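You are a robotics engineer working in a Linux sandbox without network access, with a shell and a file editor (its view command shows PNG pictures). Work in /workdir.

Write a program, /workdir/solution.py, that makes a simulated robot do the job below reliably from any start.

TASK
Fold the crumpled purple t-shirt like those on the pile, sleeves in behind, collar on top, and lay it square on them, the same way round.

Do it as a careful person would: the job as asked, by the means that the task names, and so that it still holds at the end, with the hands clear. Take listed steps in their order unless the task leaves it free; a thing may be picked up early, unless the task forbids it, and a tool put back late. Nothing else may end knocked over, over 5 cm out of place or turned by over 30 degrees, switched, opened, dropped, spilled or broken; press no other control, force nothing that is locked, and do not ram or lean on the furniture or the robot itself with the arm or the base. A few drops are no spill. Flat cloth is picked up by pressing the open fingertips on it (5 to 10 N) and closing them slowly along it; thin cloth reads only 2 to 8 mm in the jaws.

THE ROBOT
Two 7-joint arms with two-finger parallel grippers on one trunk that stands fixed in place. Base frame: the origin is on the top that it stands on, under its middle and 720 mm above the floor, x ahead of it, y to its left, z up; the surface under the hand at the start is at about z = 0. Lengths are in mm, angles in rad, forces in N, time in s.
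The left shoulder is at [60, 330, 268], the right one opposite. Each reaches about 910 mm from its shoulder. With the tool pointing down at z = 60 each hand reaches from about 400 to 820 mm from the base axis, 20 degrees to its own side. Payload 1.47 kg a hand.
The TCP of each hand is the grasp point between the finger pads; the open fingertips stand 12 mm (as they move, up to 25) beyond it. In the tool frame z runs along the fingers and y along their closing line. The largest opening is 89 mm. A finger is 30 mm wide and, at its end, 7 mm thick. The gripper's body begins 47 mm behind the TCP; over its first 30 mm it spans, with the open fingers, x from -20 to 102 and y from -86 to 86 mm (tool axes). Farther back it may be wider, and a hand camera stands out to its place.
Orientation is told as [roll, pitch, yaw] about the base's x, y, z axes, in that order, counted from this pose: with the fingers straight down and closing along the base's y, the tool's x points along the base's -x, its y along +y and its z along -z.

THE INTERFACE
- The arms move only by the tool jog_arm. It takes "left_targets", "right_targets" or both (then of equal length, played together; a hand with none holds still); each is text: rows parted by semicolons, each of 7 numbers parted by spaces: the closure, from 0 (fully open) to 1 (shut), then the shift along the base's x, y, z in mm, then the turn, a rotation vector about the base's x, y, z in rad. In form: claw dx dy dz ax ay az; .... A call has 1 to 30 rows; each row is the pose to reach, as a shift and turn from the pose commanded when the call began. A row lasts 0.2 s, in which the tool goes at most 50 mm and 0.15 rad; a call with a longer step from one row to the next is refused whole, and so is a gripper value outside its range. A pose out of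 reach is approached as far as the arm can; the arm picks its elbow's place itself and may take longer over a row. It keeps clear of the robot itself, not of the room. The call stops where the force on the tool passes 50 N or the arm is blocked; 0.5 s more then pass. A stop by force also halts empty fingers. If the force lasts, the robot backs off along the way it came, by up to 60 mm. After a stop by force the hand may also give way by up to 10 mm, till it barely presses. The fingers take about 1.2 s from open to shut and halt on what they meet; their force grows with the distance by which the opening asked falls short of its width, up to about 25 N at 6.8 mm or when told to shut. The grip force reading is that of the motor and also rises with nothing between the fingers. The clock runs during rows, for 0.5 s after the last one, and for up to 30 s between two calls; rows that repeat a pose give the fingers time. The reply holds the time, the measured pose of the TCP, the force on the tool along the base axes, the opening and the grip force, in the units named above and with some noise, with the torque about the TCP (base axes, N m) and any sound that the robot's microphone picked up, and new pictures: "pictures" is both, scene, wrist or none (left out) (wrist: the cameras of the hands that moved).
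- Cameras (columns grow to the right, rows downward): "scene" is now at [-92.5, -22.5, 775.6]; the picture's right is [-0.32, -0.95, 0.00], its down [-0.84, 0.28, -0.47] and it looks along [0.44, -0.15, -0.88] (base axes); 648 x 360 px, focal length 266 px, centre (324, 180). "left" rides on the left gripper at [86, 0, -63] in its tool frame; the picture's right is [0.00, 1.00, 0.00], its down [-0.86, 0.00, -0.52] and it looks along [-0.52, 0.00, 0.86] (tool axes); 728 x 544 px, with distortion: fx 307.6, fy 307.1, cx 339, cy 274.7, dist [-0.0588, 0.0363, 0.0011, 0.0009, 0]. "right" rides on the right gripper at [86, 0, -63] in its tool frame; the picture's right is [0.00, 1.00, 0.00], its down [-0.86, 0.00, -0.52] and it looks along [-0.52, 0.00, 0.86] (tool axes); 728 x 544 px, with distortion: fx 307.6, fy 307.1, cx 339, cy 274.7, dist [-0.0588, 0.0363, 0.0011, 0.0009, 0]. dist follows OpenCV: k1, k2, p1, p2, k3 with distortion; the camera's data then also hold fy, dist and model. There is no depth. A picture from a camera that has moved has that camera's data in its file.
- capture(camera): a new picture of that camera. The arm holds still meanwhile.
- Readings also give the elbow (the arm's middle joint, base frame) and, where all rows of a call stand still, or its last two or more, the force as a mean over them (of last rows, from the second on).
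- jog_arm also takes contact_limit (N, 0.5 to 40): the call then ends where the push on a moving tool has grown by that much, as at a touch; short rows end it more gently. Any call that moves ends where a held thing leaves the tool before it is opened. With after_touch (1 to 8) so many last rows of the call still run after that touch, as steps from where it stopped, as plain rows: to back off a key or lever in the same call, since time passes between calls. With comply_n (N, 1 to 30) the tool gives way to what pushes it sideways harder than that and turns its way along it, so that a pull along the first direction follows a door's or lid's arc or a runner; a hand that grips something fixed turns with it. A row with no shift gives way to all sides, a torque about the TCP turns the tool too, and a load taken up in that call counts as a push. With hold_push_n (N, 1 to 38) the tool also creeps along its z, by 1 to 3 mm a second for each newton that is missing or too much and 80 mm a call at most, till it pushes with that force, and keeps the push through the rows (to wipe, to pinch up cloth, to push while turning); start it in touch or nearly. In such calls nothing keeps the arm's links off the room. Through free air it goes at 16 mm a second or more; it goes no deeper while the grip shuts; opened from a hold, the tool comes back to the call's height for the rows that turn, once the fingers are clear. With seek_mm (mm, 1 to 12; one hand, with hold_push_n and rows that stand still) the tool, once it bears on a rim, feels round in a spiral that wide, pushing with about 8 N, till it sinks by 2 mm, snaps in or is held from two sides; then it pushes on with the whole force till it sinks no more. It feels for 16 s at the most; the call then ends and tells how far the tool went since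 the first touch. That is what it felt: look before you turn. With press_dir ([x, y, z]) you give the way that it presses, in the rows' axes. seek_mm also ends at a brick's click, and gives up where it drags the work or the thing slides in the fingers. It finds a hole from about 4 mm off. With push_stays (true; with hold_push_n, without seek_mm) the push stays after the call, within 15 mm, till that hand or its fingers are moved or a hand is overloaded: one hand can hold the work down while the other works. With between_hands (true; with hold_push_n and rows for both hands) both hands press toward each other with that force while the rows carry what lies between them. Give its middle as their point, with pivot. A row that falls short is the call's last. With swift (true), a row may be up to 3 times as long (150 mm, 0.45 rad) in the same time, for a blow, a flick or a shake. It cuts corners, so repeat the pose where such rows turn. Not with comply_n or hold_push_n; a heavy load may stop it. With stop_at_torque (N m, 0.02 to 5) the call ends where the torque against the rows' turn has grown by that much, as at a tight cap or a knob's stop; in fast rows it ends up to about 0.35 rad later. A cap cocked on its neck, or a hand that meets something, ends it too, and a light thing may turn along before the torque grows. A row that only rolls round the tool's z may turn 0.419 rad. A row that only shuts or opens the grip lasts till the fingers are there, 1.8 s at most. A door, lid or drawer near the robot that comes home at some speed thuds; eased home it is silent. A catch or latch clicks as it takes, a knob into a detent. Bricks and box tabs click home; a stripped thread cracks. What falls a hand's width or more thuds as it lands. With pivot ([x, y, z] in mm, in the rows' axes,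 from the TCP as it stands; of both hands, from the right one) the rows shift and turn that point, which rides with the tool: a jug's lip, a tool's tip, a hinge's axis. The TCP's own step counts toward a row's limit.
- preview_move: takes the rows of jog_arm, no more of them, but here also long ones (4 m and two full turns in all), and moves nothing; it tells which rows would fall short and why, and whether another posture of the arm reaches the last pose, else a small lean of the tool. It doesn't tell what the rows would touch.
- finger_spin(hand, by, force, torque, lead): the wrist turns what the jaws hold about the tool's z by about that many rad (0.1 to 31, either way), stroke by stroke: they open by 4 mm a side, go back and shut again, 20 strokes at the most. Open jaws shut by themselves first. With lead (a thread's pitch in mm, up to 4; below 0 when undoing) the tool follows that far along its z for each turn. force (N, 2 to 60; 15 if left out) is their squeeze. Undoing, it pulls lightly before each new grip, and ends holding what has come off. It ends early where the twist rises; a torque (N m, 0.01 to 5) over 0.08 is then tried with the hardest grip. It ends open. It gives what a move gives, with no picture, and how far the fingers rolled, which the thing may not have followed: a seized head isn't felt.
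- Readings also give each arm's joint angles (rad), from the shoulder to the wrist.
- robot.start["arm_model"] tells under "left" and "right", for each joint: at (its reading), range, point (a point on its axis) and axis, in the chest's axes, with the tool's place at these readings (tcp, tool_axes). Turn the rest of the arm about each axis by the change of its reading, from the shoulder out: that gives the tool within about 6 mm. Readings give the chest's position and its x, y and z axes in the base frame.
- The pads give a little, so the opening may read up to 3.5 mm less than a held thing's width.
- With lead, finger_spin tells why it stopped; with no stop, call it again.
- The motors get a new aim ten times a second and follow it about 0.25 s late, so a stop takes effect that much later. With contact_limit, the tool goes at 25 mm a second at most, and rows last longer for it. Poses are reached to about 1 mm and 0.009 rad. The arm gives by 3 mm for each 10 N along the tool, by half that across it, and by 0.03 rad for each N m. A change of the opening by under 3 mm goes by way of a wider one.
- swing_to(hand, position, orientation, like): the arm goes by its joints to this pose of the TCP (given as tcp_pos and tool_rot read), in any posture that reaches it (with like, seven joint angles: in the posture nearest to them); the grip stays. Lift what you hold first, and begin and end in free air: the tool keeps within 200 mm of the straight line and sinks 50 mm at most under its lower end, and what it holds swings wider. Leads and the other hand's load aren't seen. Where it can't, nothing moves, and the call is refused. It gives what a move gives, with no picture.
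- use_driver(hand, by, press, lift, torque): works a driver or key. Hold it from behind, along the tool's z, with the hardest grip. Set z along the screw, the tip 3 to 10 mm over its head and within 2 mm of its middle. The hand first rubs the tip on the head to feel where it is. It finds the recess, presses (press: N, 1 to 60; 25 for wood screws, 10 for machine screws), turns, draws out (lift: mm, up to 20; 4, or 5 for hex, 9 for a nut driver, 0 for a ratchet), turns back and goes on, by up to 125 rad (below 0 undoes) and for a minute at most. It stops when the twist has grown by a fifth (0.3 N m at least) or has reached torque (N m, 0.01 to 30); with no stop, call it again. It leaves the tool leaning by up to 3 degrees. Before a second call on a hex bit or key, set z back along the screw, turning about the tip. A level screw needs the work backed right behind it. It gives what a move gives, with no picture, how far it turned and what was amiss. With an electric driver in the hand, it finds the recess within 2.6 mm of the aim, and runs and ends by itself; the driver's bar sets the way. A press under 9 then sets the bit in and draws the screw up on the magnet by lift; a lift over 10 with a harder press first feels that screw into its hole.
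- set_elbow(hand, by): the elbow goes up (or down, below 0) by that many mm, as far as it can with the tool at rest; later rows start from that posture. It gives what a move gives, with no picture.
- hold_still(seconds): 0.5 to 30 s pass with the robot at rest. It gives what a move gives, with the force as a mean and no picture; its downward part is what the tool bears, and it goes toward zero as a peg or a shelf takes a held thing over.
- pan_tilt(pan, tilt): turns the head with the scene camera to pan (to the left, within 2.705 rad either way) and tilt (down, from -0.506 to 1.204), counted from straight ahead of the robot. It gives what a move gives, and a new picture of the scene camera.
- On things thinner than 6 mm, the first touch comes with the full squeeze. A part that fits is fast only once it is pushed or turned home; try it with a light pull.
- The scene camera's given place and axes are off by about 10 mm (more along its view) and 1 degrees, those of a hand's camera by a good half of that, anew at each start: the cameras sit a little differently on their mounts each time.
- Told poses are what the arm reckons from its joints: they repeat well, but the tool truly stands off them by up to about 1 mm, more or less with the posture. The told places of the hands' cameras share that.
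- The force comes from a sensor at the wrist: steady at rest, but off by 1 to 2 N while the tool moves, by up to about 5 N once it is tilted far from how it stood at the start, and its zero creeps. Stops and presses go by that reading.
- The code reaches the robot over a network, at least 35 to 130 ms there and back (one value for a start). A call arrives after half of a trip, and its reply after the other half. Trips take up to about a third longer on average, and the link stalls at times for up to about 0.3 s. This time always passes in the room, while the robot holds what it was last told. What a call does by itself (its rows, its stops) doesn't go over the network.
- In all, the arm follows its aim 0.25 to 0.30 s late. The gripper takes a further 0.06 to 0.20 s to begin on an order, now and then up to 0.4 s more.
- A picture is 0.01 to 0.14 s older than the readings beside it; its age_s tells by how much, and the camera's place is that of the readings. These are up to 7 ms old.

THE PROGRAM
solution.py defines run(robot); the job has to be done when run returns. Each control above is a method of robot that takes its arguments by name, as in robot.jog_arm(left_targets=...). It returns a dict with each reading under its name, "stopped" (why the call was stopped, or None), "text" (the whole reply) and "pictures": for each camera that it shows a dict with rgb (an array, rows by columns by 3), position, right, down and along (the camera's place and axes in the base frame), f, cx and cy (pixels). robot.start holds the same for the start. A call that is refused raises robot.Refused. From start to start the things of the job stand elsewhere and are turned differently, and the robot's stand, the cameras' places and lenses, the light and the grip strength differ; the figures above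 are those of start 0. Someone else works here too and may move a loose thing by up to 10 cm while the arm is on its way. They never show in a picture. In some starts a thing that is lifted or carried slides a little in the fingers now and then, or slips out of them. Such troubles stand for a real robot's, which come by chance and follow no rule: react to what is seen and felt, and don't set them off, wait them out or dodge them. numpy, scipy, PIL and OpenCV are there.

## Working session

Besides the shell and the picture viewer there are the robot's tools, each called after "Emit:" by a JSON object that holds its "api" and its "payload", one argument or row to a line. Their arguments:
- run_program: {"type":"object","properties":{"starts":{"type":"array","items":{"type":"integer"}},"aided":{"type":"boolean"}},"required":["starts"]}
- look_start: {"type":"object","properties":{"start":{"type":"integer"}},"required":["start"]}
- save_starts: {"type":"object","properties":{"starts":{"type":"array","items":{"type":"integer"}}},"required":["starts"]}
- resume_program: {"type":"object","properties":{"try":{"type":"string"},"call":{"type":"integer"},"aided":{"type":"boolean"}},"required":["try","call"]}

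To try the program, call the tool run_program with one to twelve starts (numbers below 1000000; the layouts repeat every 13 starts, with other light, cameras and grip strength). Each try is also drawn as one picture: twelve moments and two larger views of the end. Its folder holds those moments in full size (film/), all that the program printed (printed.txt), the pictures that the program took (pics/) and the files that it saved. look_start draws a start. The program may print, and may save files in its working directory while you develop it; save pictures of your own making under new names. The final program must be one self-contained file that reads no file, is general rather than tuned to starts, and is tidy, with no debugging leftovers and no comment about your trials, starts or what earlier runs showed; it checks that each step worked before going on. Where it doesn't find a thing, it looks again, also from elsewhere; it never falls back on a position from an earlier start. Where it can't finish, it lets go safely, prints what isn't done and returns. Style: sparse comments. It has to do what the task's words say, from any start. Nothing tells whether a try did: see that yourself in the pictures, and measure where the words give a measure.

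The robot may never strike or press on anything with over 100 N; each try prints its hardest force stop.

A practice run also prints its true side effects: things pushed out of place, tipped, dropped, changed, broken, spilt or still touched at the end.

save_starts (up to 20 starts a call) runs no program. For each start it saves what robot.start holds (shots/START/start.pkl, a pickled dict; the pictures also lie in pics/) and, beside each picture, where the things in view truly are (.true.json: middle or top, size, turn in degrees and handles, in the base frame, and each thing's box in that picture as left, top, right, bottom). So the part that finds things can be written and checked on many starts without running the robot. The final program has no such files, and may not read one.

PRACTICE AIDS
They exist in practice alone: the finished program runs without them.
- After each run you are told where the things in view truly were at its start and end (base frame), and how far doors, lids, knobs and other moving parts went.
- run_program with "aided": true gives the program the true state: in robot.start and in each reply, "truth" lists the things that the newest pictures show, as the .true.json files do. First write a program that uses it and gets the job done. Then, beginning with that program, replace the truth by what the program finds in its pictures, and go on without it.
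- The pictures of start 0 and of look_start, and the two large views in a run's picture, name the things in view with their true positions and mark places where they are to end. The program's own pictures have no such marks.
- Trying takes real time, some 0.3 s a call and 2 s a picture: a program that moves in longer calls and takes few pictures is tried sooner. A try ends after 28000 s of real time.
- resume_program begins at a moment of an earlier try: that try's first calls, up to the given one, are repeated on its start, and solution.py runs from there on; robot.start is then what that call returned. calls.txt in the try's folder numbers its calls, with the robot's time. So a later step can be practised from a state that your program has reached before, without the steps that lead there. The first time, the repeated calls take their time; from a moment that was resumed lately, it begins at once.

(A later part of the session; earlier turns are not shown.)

```bash
cd /workdir; cat src/b_see.py
```

```text
RES, X0, Y0, NX, NY = 2.0, -200.0, -800.0, 600, 850
OTHER, PURPLE, GREEN, YELLOW, PALE, DARK = range(1, 7)
GRID = (np.dstack(np.meshgrid(np.arange(NX), np.arange(NY), indexing='ij')) * RES + [X0, Y0]).astype(np.float32)

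# The shirt's pattern: s runs across it, l toward the collar, from the middle of the neck points.
COLLAR = np.array([(8, -17), (22, -15), (34, -13), (45, -9), (51, -6), (56, -3), (62, -8), (68, -13), (78, -18)])
SHOULDER = np.array([(95, -25), (112, -33), (130, -40), (145, -46)])
SLEEVE = np.array([(170, -58), (200, -77), (228, -100), (255, -120), (243, -150), (228, -180)])
HALF_WIDTH, LENGTH, KEYCAP, LETTERS, WAIST = 174, 467, -143, -202, -233
PILE_SIZE, PILE_HALF, PILE_TOP = np.array([215.0, 244]), np.array([106.0, 119]), 41


class Pose:
    """A shirt's place on the table, or an array of places."""

    def __init__(self, at, angle):
        self.at, self.angle = np.asarray(at, float), angle
        self.l = heading(angle)
        self.s = -perp(self.l)

    def __call__(self, s, l):
        return self.at + column(s) * self.s + column(l) * self.l

    def reversed(self):
        return Pose(self.at, self.angle + np.pi)

    def local(self, points):
        return (points - self.at) @ np.stack([self.s, self.l], 1)

    def shifted(self, s, l):
        return Pose(self(s, l), self.angle)


def project(pic, points):
    d = points - np.asarray(pic['position'], np.float32)
    x, y, z = (d @ np.asarray(pic[k], np.float32) for k in ('right', 'down', 'along'))
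    x, y = x / np.maximum(z, 1), y / np.maximum(z, 1)
    k1, k2, p1, p2, _ = pic.get('dist', [0] * 5)
    r2 = np.minimum(x * x + y * y, 9)
    q = 1 + k1 * r2 + k2 * r2 * r2
    u = pic['f'] * (x * q + 2 * p1 * x * y + p2 * (r2 + 2 * x * x)) + pic['cx']
    v = pic.get('fy', pic['f']) * (y * q + p1 * (r2 + 2 * y * y) + 2 * p2 * x * y) + pic['cy']
    return np.where(column(z > 1), np.stack([u, v], -1), -1e4).astype(np.float32)


def colours(pic):
    rgb = cv2.GaussianBlur(pic['rgb'], (0, 0), 0.8).astype(np.float32) + 6
    a, b = np.log(rgb[..., 0] / rgb[..., 1]), np.log(rgb[..., 2] / rgb[..., 1])
    out = np.full(a.shape, OTHER, np.uint8)
    out[rgb.max(2) < 75] = DARK
    out[rgb.min(2) > 130] = PALE
    out[(b < -0.2) & (a > -0.03) & (a < -0.4 * b) & (rgb[..., 0] > 140)] = YELLOW
    out[(a < -0.04) & (b < -0.02) & (a + b < -0.15) | (a < -0.14) & (b < 0.08)] = GREEN
    out[(a > 0.06) & (b > 0.18)] = PURPLE
    return out


def remounted(pic, error):
    """The picture with its camera turned (rad) and shifted (mm) along its own axes."""
    axes = np.array([pic['right'], pic['down'], pic['along']]).T
    right, down, along = (axes @ Rotation.from_rotvec(error[:3]).as_matrix()).T
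    return dict(pic, right=right, down=down, along=along, position=pic['position'] + axes @ error[3:])


def features(pic):
    """Distinct spots of a picture: their rays in the camera's axes and their descriptors."""
    spots, descriptors = cv2.SIFT_create(2000, contrastThreshold=0.01).detectAndCompute(
        cv2.cvtColor(pic['rgb'], cv2.COLOR_RGB2GRAY), None)
    lens = np.array([[pic['f'], 0, pic['cx']], [0, pic['fy'], pic['cy']], [0, 0, 1]])
    flat = cv2.undistortPoints(np.array([[spot.pt] for spot in spots]), lens, np.array(pic['dist'], float))
    return unit(join(flat[:, 0], 1)), descriptors


def misfit(pics, rays):
    """The angles by which the rays of matched spots in two pictures fail to meet."""
    u, v = (r @ [p['right'], p['down'], p['along']] for p, r in zip(pics, rays))
    base = np.subtract(pics[0]['position'], pics[1]['position'])
    return np.cross(u, v) @ base / (np.hypot(norm(np.cross(u, base)), norm(np.cross(v, base))) + 1e-6)


def mount_errors(shots):
    """How each hand camera really sits on its mount, from (hand, picture) pairs of a still scene."""
    found, pairs = [features(pic) for _, pic in shots], []
    for i, j in itertools.combinations(range(len(shots)), 2):
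        matches = cv2.BFMatcher().knnMatch(found[i][1], found[j][1], k=2)
        m, n = np.array([(a.queryIdx, a.trainIdx) for a, b in matches if a.distance < 0.7 * b.distance],
                        int).reshape(-1, 2).T
        rays = np.array([found[i][0][m], found[j][0][n]])
        rays = rays[:, (np.abs(misfit((shots[i][1], shots[j][1]), rays)) < 0.08) & (norm(rays[0] - rays[1]) > 0.05)]
        if rays.shape[1] > 10:
            pairs.append((i, j, rays[:, ::rays.shape[1] // 80 + 1]))
    usual = np.array([0.01, 0.01, 0.01, 4, 4, 10])

    def residuals(x, noise):
        pics = [remounted(pic, x.reshape(2, 6)[hand] * usual) for hand, pic in shots]
        r = np.concatenate([[0]] + [misfit((pics[i], pics[j]), rays) for i, j, rays in pairs]) / noise
        return np.r_[np.sign(r) * np.sqrt(np.log1p(r * r)), x]

    x = np.zeros(12)
    for noise in (0.012, 0.005, 0.002):
        x = least_squares(residuals, x, args=(noise,), max_nfev=15).x
    return x.reshape(2, 6) * usual


def morph(mask, operation, mm):
    size = 2 * int(mm / RES) + 1
    kernel = cv2.getStructuringElement(cv2.MORPH_ELLIPSE, (size, size))
    return cv2.morphologyEx(mask.astype(np.uint8), operation, kernel) > 0


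def depth_in(mask):
    """Distance to the mask's edge, negative outside."""
    inside, outside = (cv2.distanceTransform(m.astype(np.uint8), cv2.DIST_L2, 5) for m in (mask, ~mask))
    return RES * np.clip(inside - outside, -NY, NY)


def pieces(mask, least):
    """Connected parts of at least that area, the largest first."""
    _, labels, stats, _ = cv2.connectedComponentsWithStats(mask.astype(np.uint8))
    return [labels == i for i in np.argsort(-stats[:, 4]) if i and stats[i, 4] * RES ** 2 > least]


def sample(field, points):
    i = np.clip(np.rint((points[..., 0] - X0) / RES).astype(int), 0, NX - 1)
    j = np.clip(np.rint((points[..., 1] - Y0) / RES).astype(int), 0, NY - 1)
    return field[i, j]


def hull_mask(points):
    mask = np.zeros((NX, NY), np.uint8)
    corners = np.rint((points - [X0, Y0]) / RES).astype(np.int32)[:, ::-1]
    return cv2.fillConvexPoly(mask, cv2.convexHull(np.ascontiguousarray(corners)), 1) > 0


def box(pose, half):
    return pose(half[0] * np.array([1, 1, -1, -1]), half[1] * np.array([1, -1, -1, 1]))


def patch(levels, widths):
    """Points (s, l) that cover a figure with these half widths at these rising values of l."""
    l = np.linspace(levels[0], levels[-1], 7)
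    return np.outer(np.interp(l, levels, widths), np.linspace(-1, 1, 7)).reshape(-1, 1), np.repeat(l, 7)[:, None]


class View:
    """The colours of some pictures, laid out on the level z; the first that shows a spot counts, or the nearest."""

    def __init__(self, pics, z, mosaic=False):
        self.z, self.eyes = z, [np.asarray(pic['position']) for pic in pics]
        self.kind, best = np.zeros((NX, NY), np.uint8), np.full((NX, NY), np.inf)
        for pic, eye in zip(pics, self.eyes):
            uv = project(pic, np.dstack([GRID, np.full((NX, NY), z, np.float32)]))
            kind = cv2.remap(colours(pic), uv, None, cv2.INTER_NEAREST)
            hidden = morph((kind == 0) | morph(kind == DARK, cv2.MORPH_OPEN, 6), cv2.MORPH_DILATE, 4)
            distance = np.where(hidden, np.inf, mosaic * norm(GRID - eye[:2]))
            self.kind, best = np.where(distance < best, kind, self.kind), np.minimum(distance, best)
        self.blind = np.isinf(best)
        self.cloth = morph(self.kind == PURPLE, cv2.MORPH_OPEN, 2)
        printed = morph((self.kind == YELLOW) | (self.kind == PALE), cv2.MORPH_CLOSE, 8)
        for part in pieces(self.cloth, 3000):
            self.cloth |= printed & hull_mask(GRID[part])
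        self.cloth = morph(self.cloth, cv2.MORPH_CLOSE, 6)
        self.yellow = morph(morph(self.cloth & (self.kind == YELLOW), cv2.MORPH_OPEN, 2), cv2.MORPH_CLOSE, 30)
        self.white = self.cloth & (self.kind != PURPLE) & ~morph(self.yellow, cv2.MORPH_DILATE, 4)

    def single_out(self, pile, table):
        """Keeps only the shirt, and blanks what the pile covers and what lies beyond the table."""
        foot = box(pile, PILE_HALF + 14)
        tops = [eye[:2] + (foot - eye[:2]) * (eye[2] - self.z) / (eye[2] - PILE_TOP) for eye in self.eyes]
        covered = hull_mask(np.vstack([foot, *tops]))
        inside = depth_in(table)
        parts = pieces(morph(self.cloth & (inside > np.where(self.kind == PURPLE, -80, 10)), cv2.MORPH_OPEN, 2), 6000)
        shirt = max(parts, key=lambda part: (part & ~covered).sum(), default=covered) & ~covered
        self.cloth = np.any([shirt & False] + pieces(shirt, 2000), 0)
        self.cuts = pieces(morph(self.cloth, cv2.MORPH_DILATE, 8) & self.blind & table & ~covered, 160)
        self.blind = self.blind | covered | ~(table | self.cloth)
        self.depth = depth_in(self.cloth)
        return self

    def lacks(self, pile):
        """Whether the table shows where the pile should stand."""
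        return (self.kind == GREEN)[hull_mask(box(pile, PILE_HALF - 20))].mean() > 0.06

    def field(self):
        return np.where(self.cloth, 1, np.where(self.blind, 0, -1)).astype(np.float32)

    def words(self):
        """The poses of the whole words on the cloth; the keycap lies toward the collar."""
        poses = []
        for part in pieces(morph(morph(self.white, cv2.MORPH_OPEN, 2), cv2.MORPH_CLOSE, 8), 2000):
            centre, size, angle = cv2.minAreaRect(GRID[part])
            for turn in range(4):
                pose = Pose(centre, np.radians(angle + 90 * turn))
                if (24 < size[turn % 2] < 62 and 80 < size[1 - turn % 2] < 160
                        and sample(self.yellow, pose(*patch((32, 46), (28, 28)))).mean() > 0.5):
                    poses.append(pose)
        return poses

    def keycaps(self):
        """The poses of the whole keycaps on the cloth; their lettering lies away from the collar."""
        poses, white = [], GRID[self.white]
        for key in (GRID[part].mean(0) for part in pieces(self.yellow, 3500)):
            letters = white[np.abs(norm(white - key) - 70) < 30]
            if len(letters) > 50:
                poses.append(Pose(key, bearing(key - letters.mean(0))))
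        return [pose for pose in poses if sample(self.cloth, pose.at)]


def outline(*parts):
    """Points, outward normals and weights along the right half's polylines and their mirror images."""
    rows = []
    for line, weight in parts:
        for a, b in zip(np.array(line[:-1], float), np.array(line[1:], float)):
            n = int(norm(b - a) / 12) + 1
            rows += [[*(a + (b - a) * (i + 0.5) / n), *perp(unit(b - a)), weight] for i in range(n)]
    return np.vstack([rows, np.array(rows) * [-1, 1, -1, 1, 1]])


def match(field, shape, guess, span, turn, slack):
    """The pose near the guess at which the shape lies best on the edges of the field, and how well."""
    pose = guess
    for step, slack, span, turn in ((8.0, 10, span, turn), (2.0, slack, 10, 0.07)):
        soft = cv2.GaussianBlur(field, (0, 0), 0.6 * slack / RES + 0.5)
        shifts = np.arange(-span, span + 0.1, step)
        places = pose.at + np.stack(np.meshgrid(shifts, shifts), -1).reshape(-1, 1, 2)
        best = -9
        for angle in pose.angle + np.arange(-turn, turn + 1e-6, step / 150):
            inside, outside = (Pose((0, 0), angle)(*(shape[:, :2] + k * (slack + 2) * shape[:, 2:4]).T) for k in (-1, 1))
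            score = (sample(soft, places + inside) - sample(soft, places + outside)) @ shape[:, 4] / shape[:, 4].sum() / 2
            if score.max() > best:
                best, found = score.max(), Pose(places[score.argmax(), 0], angle)
        pose = found
    return pose, best


def edge_line(view, pose, half):
    """Slope, height and roughness of the cloth's edge toward the pose's l, where it shows over s within half."""
    (s, l), across = pose.local(GRID[view.cloth]).T, np.linspace(-half, half, 15)
    tops = np.array([l[np.abs(s - a) < 4].max(initial=-999) for a in across])
    seen = ~sample(view.blind, pose(across, tops + 5))
    seen |= seen.sum() < 6
    slope, height = theilslopes(tops[seen], across[seen], method='joint')[:2]
    return slope, height, np.sort(np.abs(tops - slope * across - height) * seen)[-3]


def find_pile(view):
    """The pile's pose and the quality of the fit: a rectangle about a keycap."""
    shape = outline(([(0, 109), (75, 106)], 1), ([(103, 80), (97, -85)], 1), ([(70, -111), (0, -114)], 1))
    fits = [match(view.field(), shape, key.shifted(0, 28), 24, 0.3, 5) for key in view.keycaps()]
    return max(fits, key=lambda fit: fit[1], default=(None, 0))


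def uncovered(view, points):
    """The share of these points at which no cloth lies."""
    return ((sample(view.depth, points) < -4) & ~sample(view.blind, points)).mean(0)


def astray(view, points, cap, unseen):
    """How far these points are from the cloth's outline."""
    return np.where(sample(view.blind, points), unseen, np.minimum(np.abs(sample(view.depth, points)), cap))


def chords(view, least, most, step):
    """The middles and lengths of all lines from one point of the cloth's outline to another, within these lengths."""
    contours = cv2.findContours(view.cloth.T.astype(np.uint8), cv2.RETR_EXTERNAL, cv2.CHAIN_APPROX_NONE)[0]
    points = np.vstack(contours)[::step, 0] * RES + [X0, Y0]
    spans = norm(points[:, None] - points)
    a, b = (points[i] for i in np.nonzero((spans > least) & (spans < most)))
    return Pose((a + b) / 2, bearing(perp(a - b))), norm(a - b)


def cheapest(poses, costs, limit):
    if not len(costs) or costs.min() > limit:
        return None
    return Pose(poses.at[costs.argmin()], poses.angle[costs.argmin()])


def find_shoulders(view):
    """The pose of a shirt whose collar and shoulders lie open, unless it is folded in half; or None."""
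    poses = chords(view, 100, 122, 2)[0].shifted(0, 3)
    collar, shoulder, sleeve = (
        np.array([astray(view, poses(k * line[:, :1], line[:, 1:]), cap, unseen) for k in SIDES])
        for line, cap, unseen in ((COLLAR, 15, 7), (SHOULDER, 40, 12), (SLEEVE, 30, 15)))
    peaks = [[-0.5, 1, -0.5] @ sample(view.depth, poses(k * column([32, 56, 80]), -8)) for k in SIDES]
    costs = (np.sqrt((collar ** 2).mean((0, 1))) - 0.2 * np.min(peaks, 0, initial=11)
             + [0.15, 0.05] @ np.sort(shoulder.mean(1), 0) + 0.04 * sleeve.mean(1).min(0)
             + 10 * uncovered(view, poses(*patch((-150, -75), (120, 120)))))
    pose = cheapest(poses, costs, 5)
    strips = np.linspace(-130, 130, 7), column(np.linspace(-150, -290, 15))
    return pose if pose and (uncovered(view, pose(*strips)) == 0).sum() > 1 else None


def find_hem(view):
    """The pose of a shirt whose lower half lies open, or None."""
    poses, spans = chords(view, 295, 366, 4)
    across, hull = column(np.linspace(-0.9, 0.9, 11)), cv2.convexHull(GRID[view.cloth])
    hem = astray(view, poses(across * spans / 2, 8 * across ** 2 - 8), 30, 14).mean(0)
    sides = [astray(view, poses(k * spans / 2, column(np.linspace(20, 160, 6))), 30, 18).mean(0) for k in SIDES]
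    beyond = np.max([dot(hull - poses(k * spans / 2, 0), unit(k * poses.s - poses.l)).max(0) for k in (1, 0, -1)], 0)
    costs = (hem + [0.35, 0.15] @ np.sort(sides, 0) + np.abs(spans - 340) / 15 + np.maximum(beyond - 15, 0) / 3
             + 30 * uncovered(view, poses(*patch((25, 280), (135, 135)))))
    pose = cheapest(poses, costs, 12)
    return pose and pose.shifted(0, LENGTH - 6)


def find_face(view):
    """The pose of a shirt that lies face up and open about the waist, and the s of its two sides there, or None."""
    sides = outline(([(HALF_WIDTH, WAIST - LETTERS), (HALF_WIDTH, WAIST - LETTERS - 130)], 1))
    for word in view.words():
        fit, quality = match(view.field(), sides, word, 8, 0.14, 5)
        pose = Pose(word.at, fit.angle if quality > 0.5 else word.angle).shifted(0, -LETTERS)
        s, l = pose.local(GRID[view.cloth]).T
        band = s[(np.abs(l - WAIST + 15) < 10) & (np.abs(s) < 240)]
        edges = np.array([band.min(initial=0), band.max(initial=0)])
        print('face', quality, edges, uncovered(view, pose(*patch((-360, -130), (130, 130)))))
        if (np.abs(edges) > 138).all() and not uncovered(view, pose(*patch((-360, -130), (130, 130)))):
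            return pose, np.clip(edges, -HALF_WIDTH, HALF_WIDTH)
    return None


def find_half(view):
    """The pose of a shirt that lies neatly folded in half, face up, and the l of its fold and of its top, or None."""
    points = GRID[view.cloth]
    for key in view.keycaps():
        pose = key
        for _ in range(2):
            slope, depth, rough = edge_line(view, pose.reversed(), 140)
            pose = Pose(key.at, pose.angle + np.arctan(slope))
        skew, fold = wrap(pose.angle - key.angle), KEYCAP - depth
        pose = pose.shifted(80 * skew, -KEYCAP)
        s, l = pose.local(points).T
        top, band = l[np.abs(s) < 110].max(), s[np.abs(l - fold - 25) < 8]
        print('half', fold, top, rough, skew, band.min(initial=0), band.max(initial=0), s.min(), s.max())
        if (rough < 11 and abs(skew) < 0.2 and 228 < top - fold < 265 and -19 < top < 24
                and min(band.max(initial=0), -band.min(initial=0)) > 134):
            return pose, fold, top
    return None


def find_packet(view, pile):
    """The cloth on and about the pile, and the pose of the rectangle round it."""
    parts = [part for part in pieces(view.cloth, 20000) if sample(part, box(pile, PILE_HALF / 2)).any()]
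    if not parts:
        raise Failed('the pile was not seen')
    centre, _, angle = cv2.minAreaRect(GRID[parts[0]])
    return parts[0], Pose(centre, pile.angle + wrap(4 * (np.radians(angle) - pile.angle)) / 4)


def untidiness(view, pile):
    """How far the cloth is from lying square on the pile, keycap in the middle; up to 1 is neat."""
    points, edges = GRID[view.cloth], []
    for turn in range(4):
        side = Pose(pile.at, pile.angle + turn * np.pi / 2)
        local = side.local(points)
        slope, height, _ = edge_line(view, side, 80)
        half = PILE_SIZE[1 - turn % 2] / 2
        edges.append((abs(local[:, 1].max() - half) / 21, abs(slope) / 0.15,
                      (local[:, 1] - slope * local[:, 0] - height).max() / (15 if turn else 24)))
    keys = [max(norm(pile.local(key.at) - [0, -20]) / 30, abs(wrap(key.angle - pile.angle)) / 0.25)
            for key in view.keycaps()]
    print('inspect', pile.local(points).min(0), pile.local(points).max(0), np.round(edges, 2).tolist(), keys)
    size = np.abs(np.ptp(pile.local(points), axis=0) - PILE_SIZE).max() / 24
    return max(np.max(edges), size, min(keys, default=9))


def loose_ends(cloth, firm):
    """Places to pinch near the outline, if possible on firm ground; the thinnest and most outlying come first."""
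    points, spots = GRID[cloth], GRID[cloth & firm if (cloth & firm).any() else cloth]
    ranked, ends = [], []
    for corner in cv2.convexHull(points)[:, 0]:
        distances = norm(spots - corner)
        bulk = (norm(points - corner) < 45).sum() * RES ** 2 / 25
        ranked.append((bulk - norm(corner - points.mean(0)) + 2 * distances.min(),
                       spots[distances < max(34, distances.min() + 12)].mean(0).astype(float)))
    for _, spot in sorted(ranked, key=lambda entry: entry[0]):
        if all(norm(spot - other) > 60 for other in ends):
            ends.append(spot)
    return ends
```

```bash
cd /workdir; cat src/c_plan.py
```

```text
SHOULDER_PINCHES, HEM_PINCHES = ((130, -58), (100, -46), (128, -80)), ((150, -448), (135, -440), (150, -425))
WAIST_PINCH, SIDE_PINCH, SIDE_TOP = (153, WAIST), 110, -51
WORK_SPOTS, HANGING = np.array([[240, 60], [240, -60]]), np.array([340, 0])
TRAIL = patch((-570, -420, -150, 0), (30, 90, 80, 15))
SPREAD = (np.array([[-1], [1]]) * [228, 189, 150, 140, 70, 0, 90]).reshape(-1, 1), np.tile(
    [-135, -223, -280, -350, -345, -300, -260], 2)[:, None]
FLANKS = np.repeat([-188, -145, 145, 188], 2)[:, None], np.tile([WAIST - 25, WAIST + 15], 4)[:, None]
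FLAT = patch((-LENGTH, -230, -210, -117, -39, 0), (HALF_WIDTH, HALF_WIDTH, 212, 267, 148, 56))
HALVED, SLEEVES = patch((-250, 0), (HALF_WIDTH, HALF_WIDTH)), patch((-205, -120, -50), (212, 262, HALF_WIDTH))
SPREAD_GRIPS = np.array(list(itertools.product((0, 60), (1, -1), (np.pi / 2, -np.pi / 2), (np.pi / 2, -np.pi / 2))))
GRIPS = np.array([(way, *cameras) for way in (1, -1) for cameras in ((0, np.pi), (0, 0), (np.pi, np.pi))])
FLAT_GRIPS = np.array([(heap, *grip) for heap in (0, 90) for grip in GRIPS])
SIDE_GRIPS = np.array(list(itertools.product((1, -1), (1, -1), (0, np.pi), (0, np.pi))))


class Room:
    """Where cloth may lie: on the table, clear of the robot, the pile and whatever else is there."""

    def __init__(self, table, things, pile, shunned):
        self.inside, self.clear = depth_in(table), -depth_in(things)
        self.off_pile = -depth_in(hull_mask(box(pile, PILE_HALF)))
        self.firm = np.all([self.inside > 22, self.off_pile > 55, *(norm(GRID - spot) > 35 for spot in shunned)], 0)

    def relief(self, points):
        return PILE_TOP * (sample(self.off_pile, points) < 25)

    def bare(self, points):
        return (sample(self.inside, points) > 20).all() and (sample(self.off_pile, points) > 25).all()

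    def cost(self, firm, loose):
        """Firm points must lie flat and free; loose ones may droop over an edge or touch something."""
        costs = (excess(sample(self.inside, firm), 10, -35) + excess(sample(self.clear, firm), 30, -3)
                 + excess(sample(self.off_pile, firm), 40, 3),
                 excess(sample(self.inside, loose), 10, -90) + excess(sample(self.clear, loose), 25, -30)
                 + np.clip((35 - sample(self.off_pile, loose)) / 60, 0, 1))
        return sum(c.max(0) + c.mean(0) for c in costs)

    def brink(self, points):
        """Penalises letting go of cloth at the table's edge."""
        return excess(sample(self.inside, points), 35, 15).max(0)

    def drop_risk(self, a, b):
        """Penalises carrying cloth beyond the table's edge, or against the robot's own pole."""
        way = np.linspace(*np.broadcast_arrays(a, b), 5)
        return (excess(sample(self.inside, way), 20, -120) + excess(norm(way), 130, 65)).max(0)


def awkward(a, b):
    """A rough measure of how hard it is to pinch these two points."""
    def cost(*points):
        reach = [norm(p - shoulder[:2]) for p, shoulder in zip(points, SHOULDERS)]
        return (sum(excess(r, 600, 790) + excess(r, 260, 170) for r in reach)
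                + excess(unit(points[LEFT] - points[RIGHT])[..., 1], 0.3, -0.5))
    return np.minimum(cost(a, b), cost(b, a)) + sum(excess(p[..., 0], 160, 60) for p in (a, b))


def search(rng, ground, strain, choices, rough):
    """The least sum of ground(place) and strain(place, *choice), its place and its choice; rough guesses the strain."""
    x = rng.uniform([80, -700, -np.pi], [800, 700, np.pi], (12000, 3))
    place = Pose(x[:, :2], x[:, 2])
    x = np.repeat(x[np.argsort(ground(place) + rough(place))[:400]], 3, 0)
    pick = rng.integers(len(choices), size=len(x))
    for scale in (45, 30, 20, 12, 6, 0):
        place = Pose(x[:, :2], x[:, 2])
        cost = ground(place) + strain(place, *choices[pick].T)
        best = np.repeat(np.argsort(cost)[:25], 14)
        fresh = np.arange(len(best)) % 14 > 0
        x = x[best] + column(fresh) * rng.normal(size=(len(best), 3)) * [scale, scale, scale / 250]
        pick = np.where(fresh & (rng.random(len(x)) < 0.2), rng.integers(len(choices), size=len(x)), pick[best])
    return cost.min(), Pose(x[0, :2], x[0, 2]), choices[pick[0]]


def viewpoint(points, z, height, avoid=None, hands=BOTH):
    """The hand and the states from which its camera sees these points best."""
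    middle = (points.min(0) + points.max(0)) / 2
    camera, slant = (g.ravel() for g in np.meshgrid(np.arange(36) * np.pi / 18, (0, 0.2, 0.4, 0.6)))
    ahead, lean = heading(camera), 0.26 + slant
    back = height * np.tan(slant) + 86 * np.cos(lean) - 88 * np.sin(lean)
    level = z + height - 86 * np.sin(lean) - 88 * np.cos(lean)
    cost = excess(np.abs((points - middle) @ ahead.T).max(0) / height, 0.3, 0.55) + slant
    if avoid is not None:
        cost = cost + 2 * (np.cos(camera - avoid) > -0.3)
    choices = []
    for h in hands:
        state = one(h, middle - column(back) * ahead, level, camera, column(lean) * ahead)
        total = cost + effort((h,), [state], pinch=False) + excess(norm(Arm(h, state[:, h]).extra_lean), 0, 0.15)
        total += norm(middle - SHOULDERS[h, :2]) / 2000
        choices.append((total.min(), h, state[total.argmin()]))
    return min(choices, key=lambda choice: choice[0])[1:]


def either(way, a, b, z, cameras, ease=0):
    """States with the left hand at a and the right at b, or the reverse; ease turns them toward side by side."""
    middle, half = (a + b) / 2, column(way) * (a - b) / 2
    skew = axis_of(half, -half) - np.pi / 2
    half = column(norm(half)) * heading(np.pi / 2 + skew - ease * (skew - np.clip(skew, -0.6, 0.6)))
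    return two(middle + half, middle - half, z, cameras)


def bent(place, s, l, bend):
    """Points of a trail that bows sideways."""
    return place(s - 4 * bend * l / 570 * (1 + l / 570), l)


def trail_keys(hand, end, z, middle, place, camera, bend):
    """One hand lifts the shirt by an end until it hangs free, and lays it down in a line."""
    def key(at, z):
        swung = wrap(bearing(at - SHOULDERS[hand, :2]) - bearing(end - SHOULDERS[hand, :2]))
        return one(hand, at, z, camera + swung)
    return ([key(end, z), key((end + middle) / 2, max(z, 200)), key(middle, 600)]
            + [key(bent(place, 0, l, bend), z) for l, z in ((-570, 600), (-560, 540), (-370, 355), (-185, 185), (0, 18))])


def lay_keys(ends, middle, span, length, relief, place, way, *cameras, heap=0, short=0):
    """Both hands lift the shirt by two spots until that length hangs free, and lay it flat.

    Where room is scarce, some of it heaps up at the lower end (heap) or at the held end (short).
    """
    centre, half = (ends[0] + ends[1]) / 2, (ends[0] - ends[1]) / 2
    middle = middle + unit(HANGING - middle) * min(norm(HANGING - middle), 100)
    top, slack = length + 85, min(span / norm(2 * half), 1)
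    lift = [either(way, at + k * half, at - k * half, z, cameras, ease=ease) for at, k, z, ease in
            ((centre, 1, 0, 0), ((centre + middle) / 2, slack, 0.43 * top, 0.5), (middle, slack, top, 1))]
    across = np.where(place.s[..., 1] < 0, -span / 2, span / 2)
    length = length - heap
    first = relief(place(0, -length))
    last = np.max([relief(place(k * across, l)) for k in (-1, -0.5, 0, 0.5, 1) for l in (-short, -short - 50)], 0)
    lay = ((-length - 15, top), (-length - 15, length + 25 + first), (25 - length, length - 40 + first),
           (-short - last, 18 + last + short), (-short - last, 18 + last))
    return lift + [two(place(across, l), place(-across, l), z, cameras) for l, z in lay]


def turned_over(place, way):
    """Whether lay_keys turns the shirt over, if the first of its ends is at +s with the cloth toward -l."""
    return (way > 0) == (place.s[..., 1] < 0)


def pinch_effort(place, spots, room):
    """The effort of pinching the two spots (s, l) of a shirt laid at each of these places."""
    a, b = (place(*spot)[..., None, :] for spot in spots)
    return np.minimum(effort(BOTH, [either(GRIPS[:, 0], a, b, 0, GRIPS.T[1:])], room.relief).min(-1), 4)


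def mirrored(spot):
    return spot, (-spot[0], spot[1])


def side_keys(shirt, fold, top, target, side, way, *cameras):
    """Both hands lift the halved shirt along one side's crease; laid down to and fro, both sides end underneath."""
    def key(pose, s, z, ease=0):
        return either(way, pose(side * s, top), pose(side * s, fold + 22), z, cameras, ease=ease)
    lay = ((41, 400), (41, 365), (-154, 165), (84, 16))
    return ([key(shirt, *k) for k in ((SIDE_PINCH, 0), (90, 100), (0, PILE_TOP + 400, 1))]
            + [key(target, s, PILE_TOP + height) for s, height in lay])


def push_keys(hand, pile, axis, distance):
    """The open fingers push the pile along one of its own axes."""
    way = column(np.sign(distance)) * (pile.s, pile.l)[axis]
    touch = pile.at - way * (PILE_HALF[axis] + 15)
    return [one(hand, touch + way * column(d), -6, bearing(-way)) for d in (-30, np.abs(distance))]


def push_cost(hand, pile, axis, distance):
    keys = push_keys(hand, pile, axis, distance)
    slant = sum(excess(np.abs(Arm(hand, key[..., hand, :]).axes[..., 2, 1]), 0.03, 0.14) for key in keys)
    return np.where(np.abs(distance) < 1, 0, effort((hand,), keys, pinch=False) + slant + 0.1)


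def stacking_effort(pile):
    target = Pose(pile.at[..., None, :], pile.angle).shifted(0, PILE_HALF[1])
    return effort(BOTH, side_keys(target, WAIST, SIDE_TOP, target, *SIDE_GRIPS.T)[3:], pinch=False)


def out_of_reach(pile):
    return stacking_effort(pile).min(-1)


def in_the_way(pile):
    """How much the pile crowds the place where both hands can lay a shirt out."""
    gaps = [norm(np.maximum(np.abs(pile.local(spot)) - PILE_HALF, 0)) for spot in WORK_SPOTS]
    return np.maximum(165 - np.array(gaps), 0).mean(0) / 27


def plan_pushes(pile, table, things, trouble):
    """The pushes (axis, distance) that lessen the trouble with the pile's place; none if that is small."""
    best = (trouble(pile) - 1.0, [])
    if best[0] < 0:
        return []
    inside, clear = depth_in(table), -depth_in(things)
    steps = np.arange(-450, 451, 15.0)
    shifts = np.array(list(itertools.product(steps, steps)))
    s, l = patch(PILE_HALF[1] * np.array([-1, 1]), PILE_HALF[:1].repeat(2))
    for order in ((0, 1), (1, 0)):
        stops = [pile.shifted(*(shifts * k).T) for k in ((0, 0), np.eye(2)[order[0]], (1, 1))]
        swept = np.concatenate([Pose(a.at + t * (b.at - a.at), pile.angle)(s, l)
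                                for a, b in zip(stops, stops[1:]) for t in (0.35, 0.7, 1)])
        cost = (excess(sample(inside, swept), -15, -40) + excess(sample(clear, swept), 35, 5)).max(0)
        cost += np.abs(shifts).sum(1) / 800
        keep = np.argsort(cost)[:600]
        cost, moves, stops = cost[keep], shifts[keep], [Pose(stop.at[keep], pile.angle) for stop in stops]
        for axis, *legs in zip(order, stops, stops[1:]):
            for start, sign in zip(legs, (1, -1)):
                cost += np.min([push_cost(h, start, axis, sign * moves[:, axis]) for h in BOTH], 0)
        cost += trouble(stops[-1])
        if cost.min() < best[0]:
            best = (cost.min(), [(axis, moves[cost.argmin(), axis]) for axis in order if moves[cost.argmin(), axis]])
    print('dock', best)
    return best[1]
```

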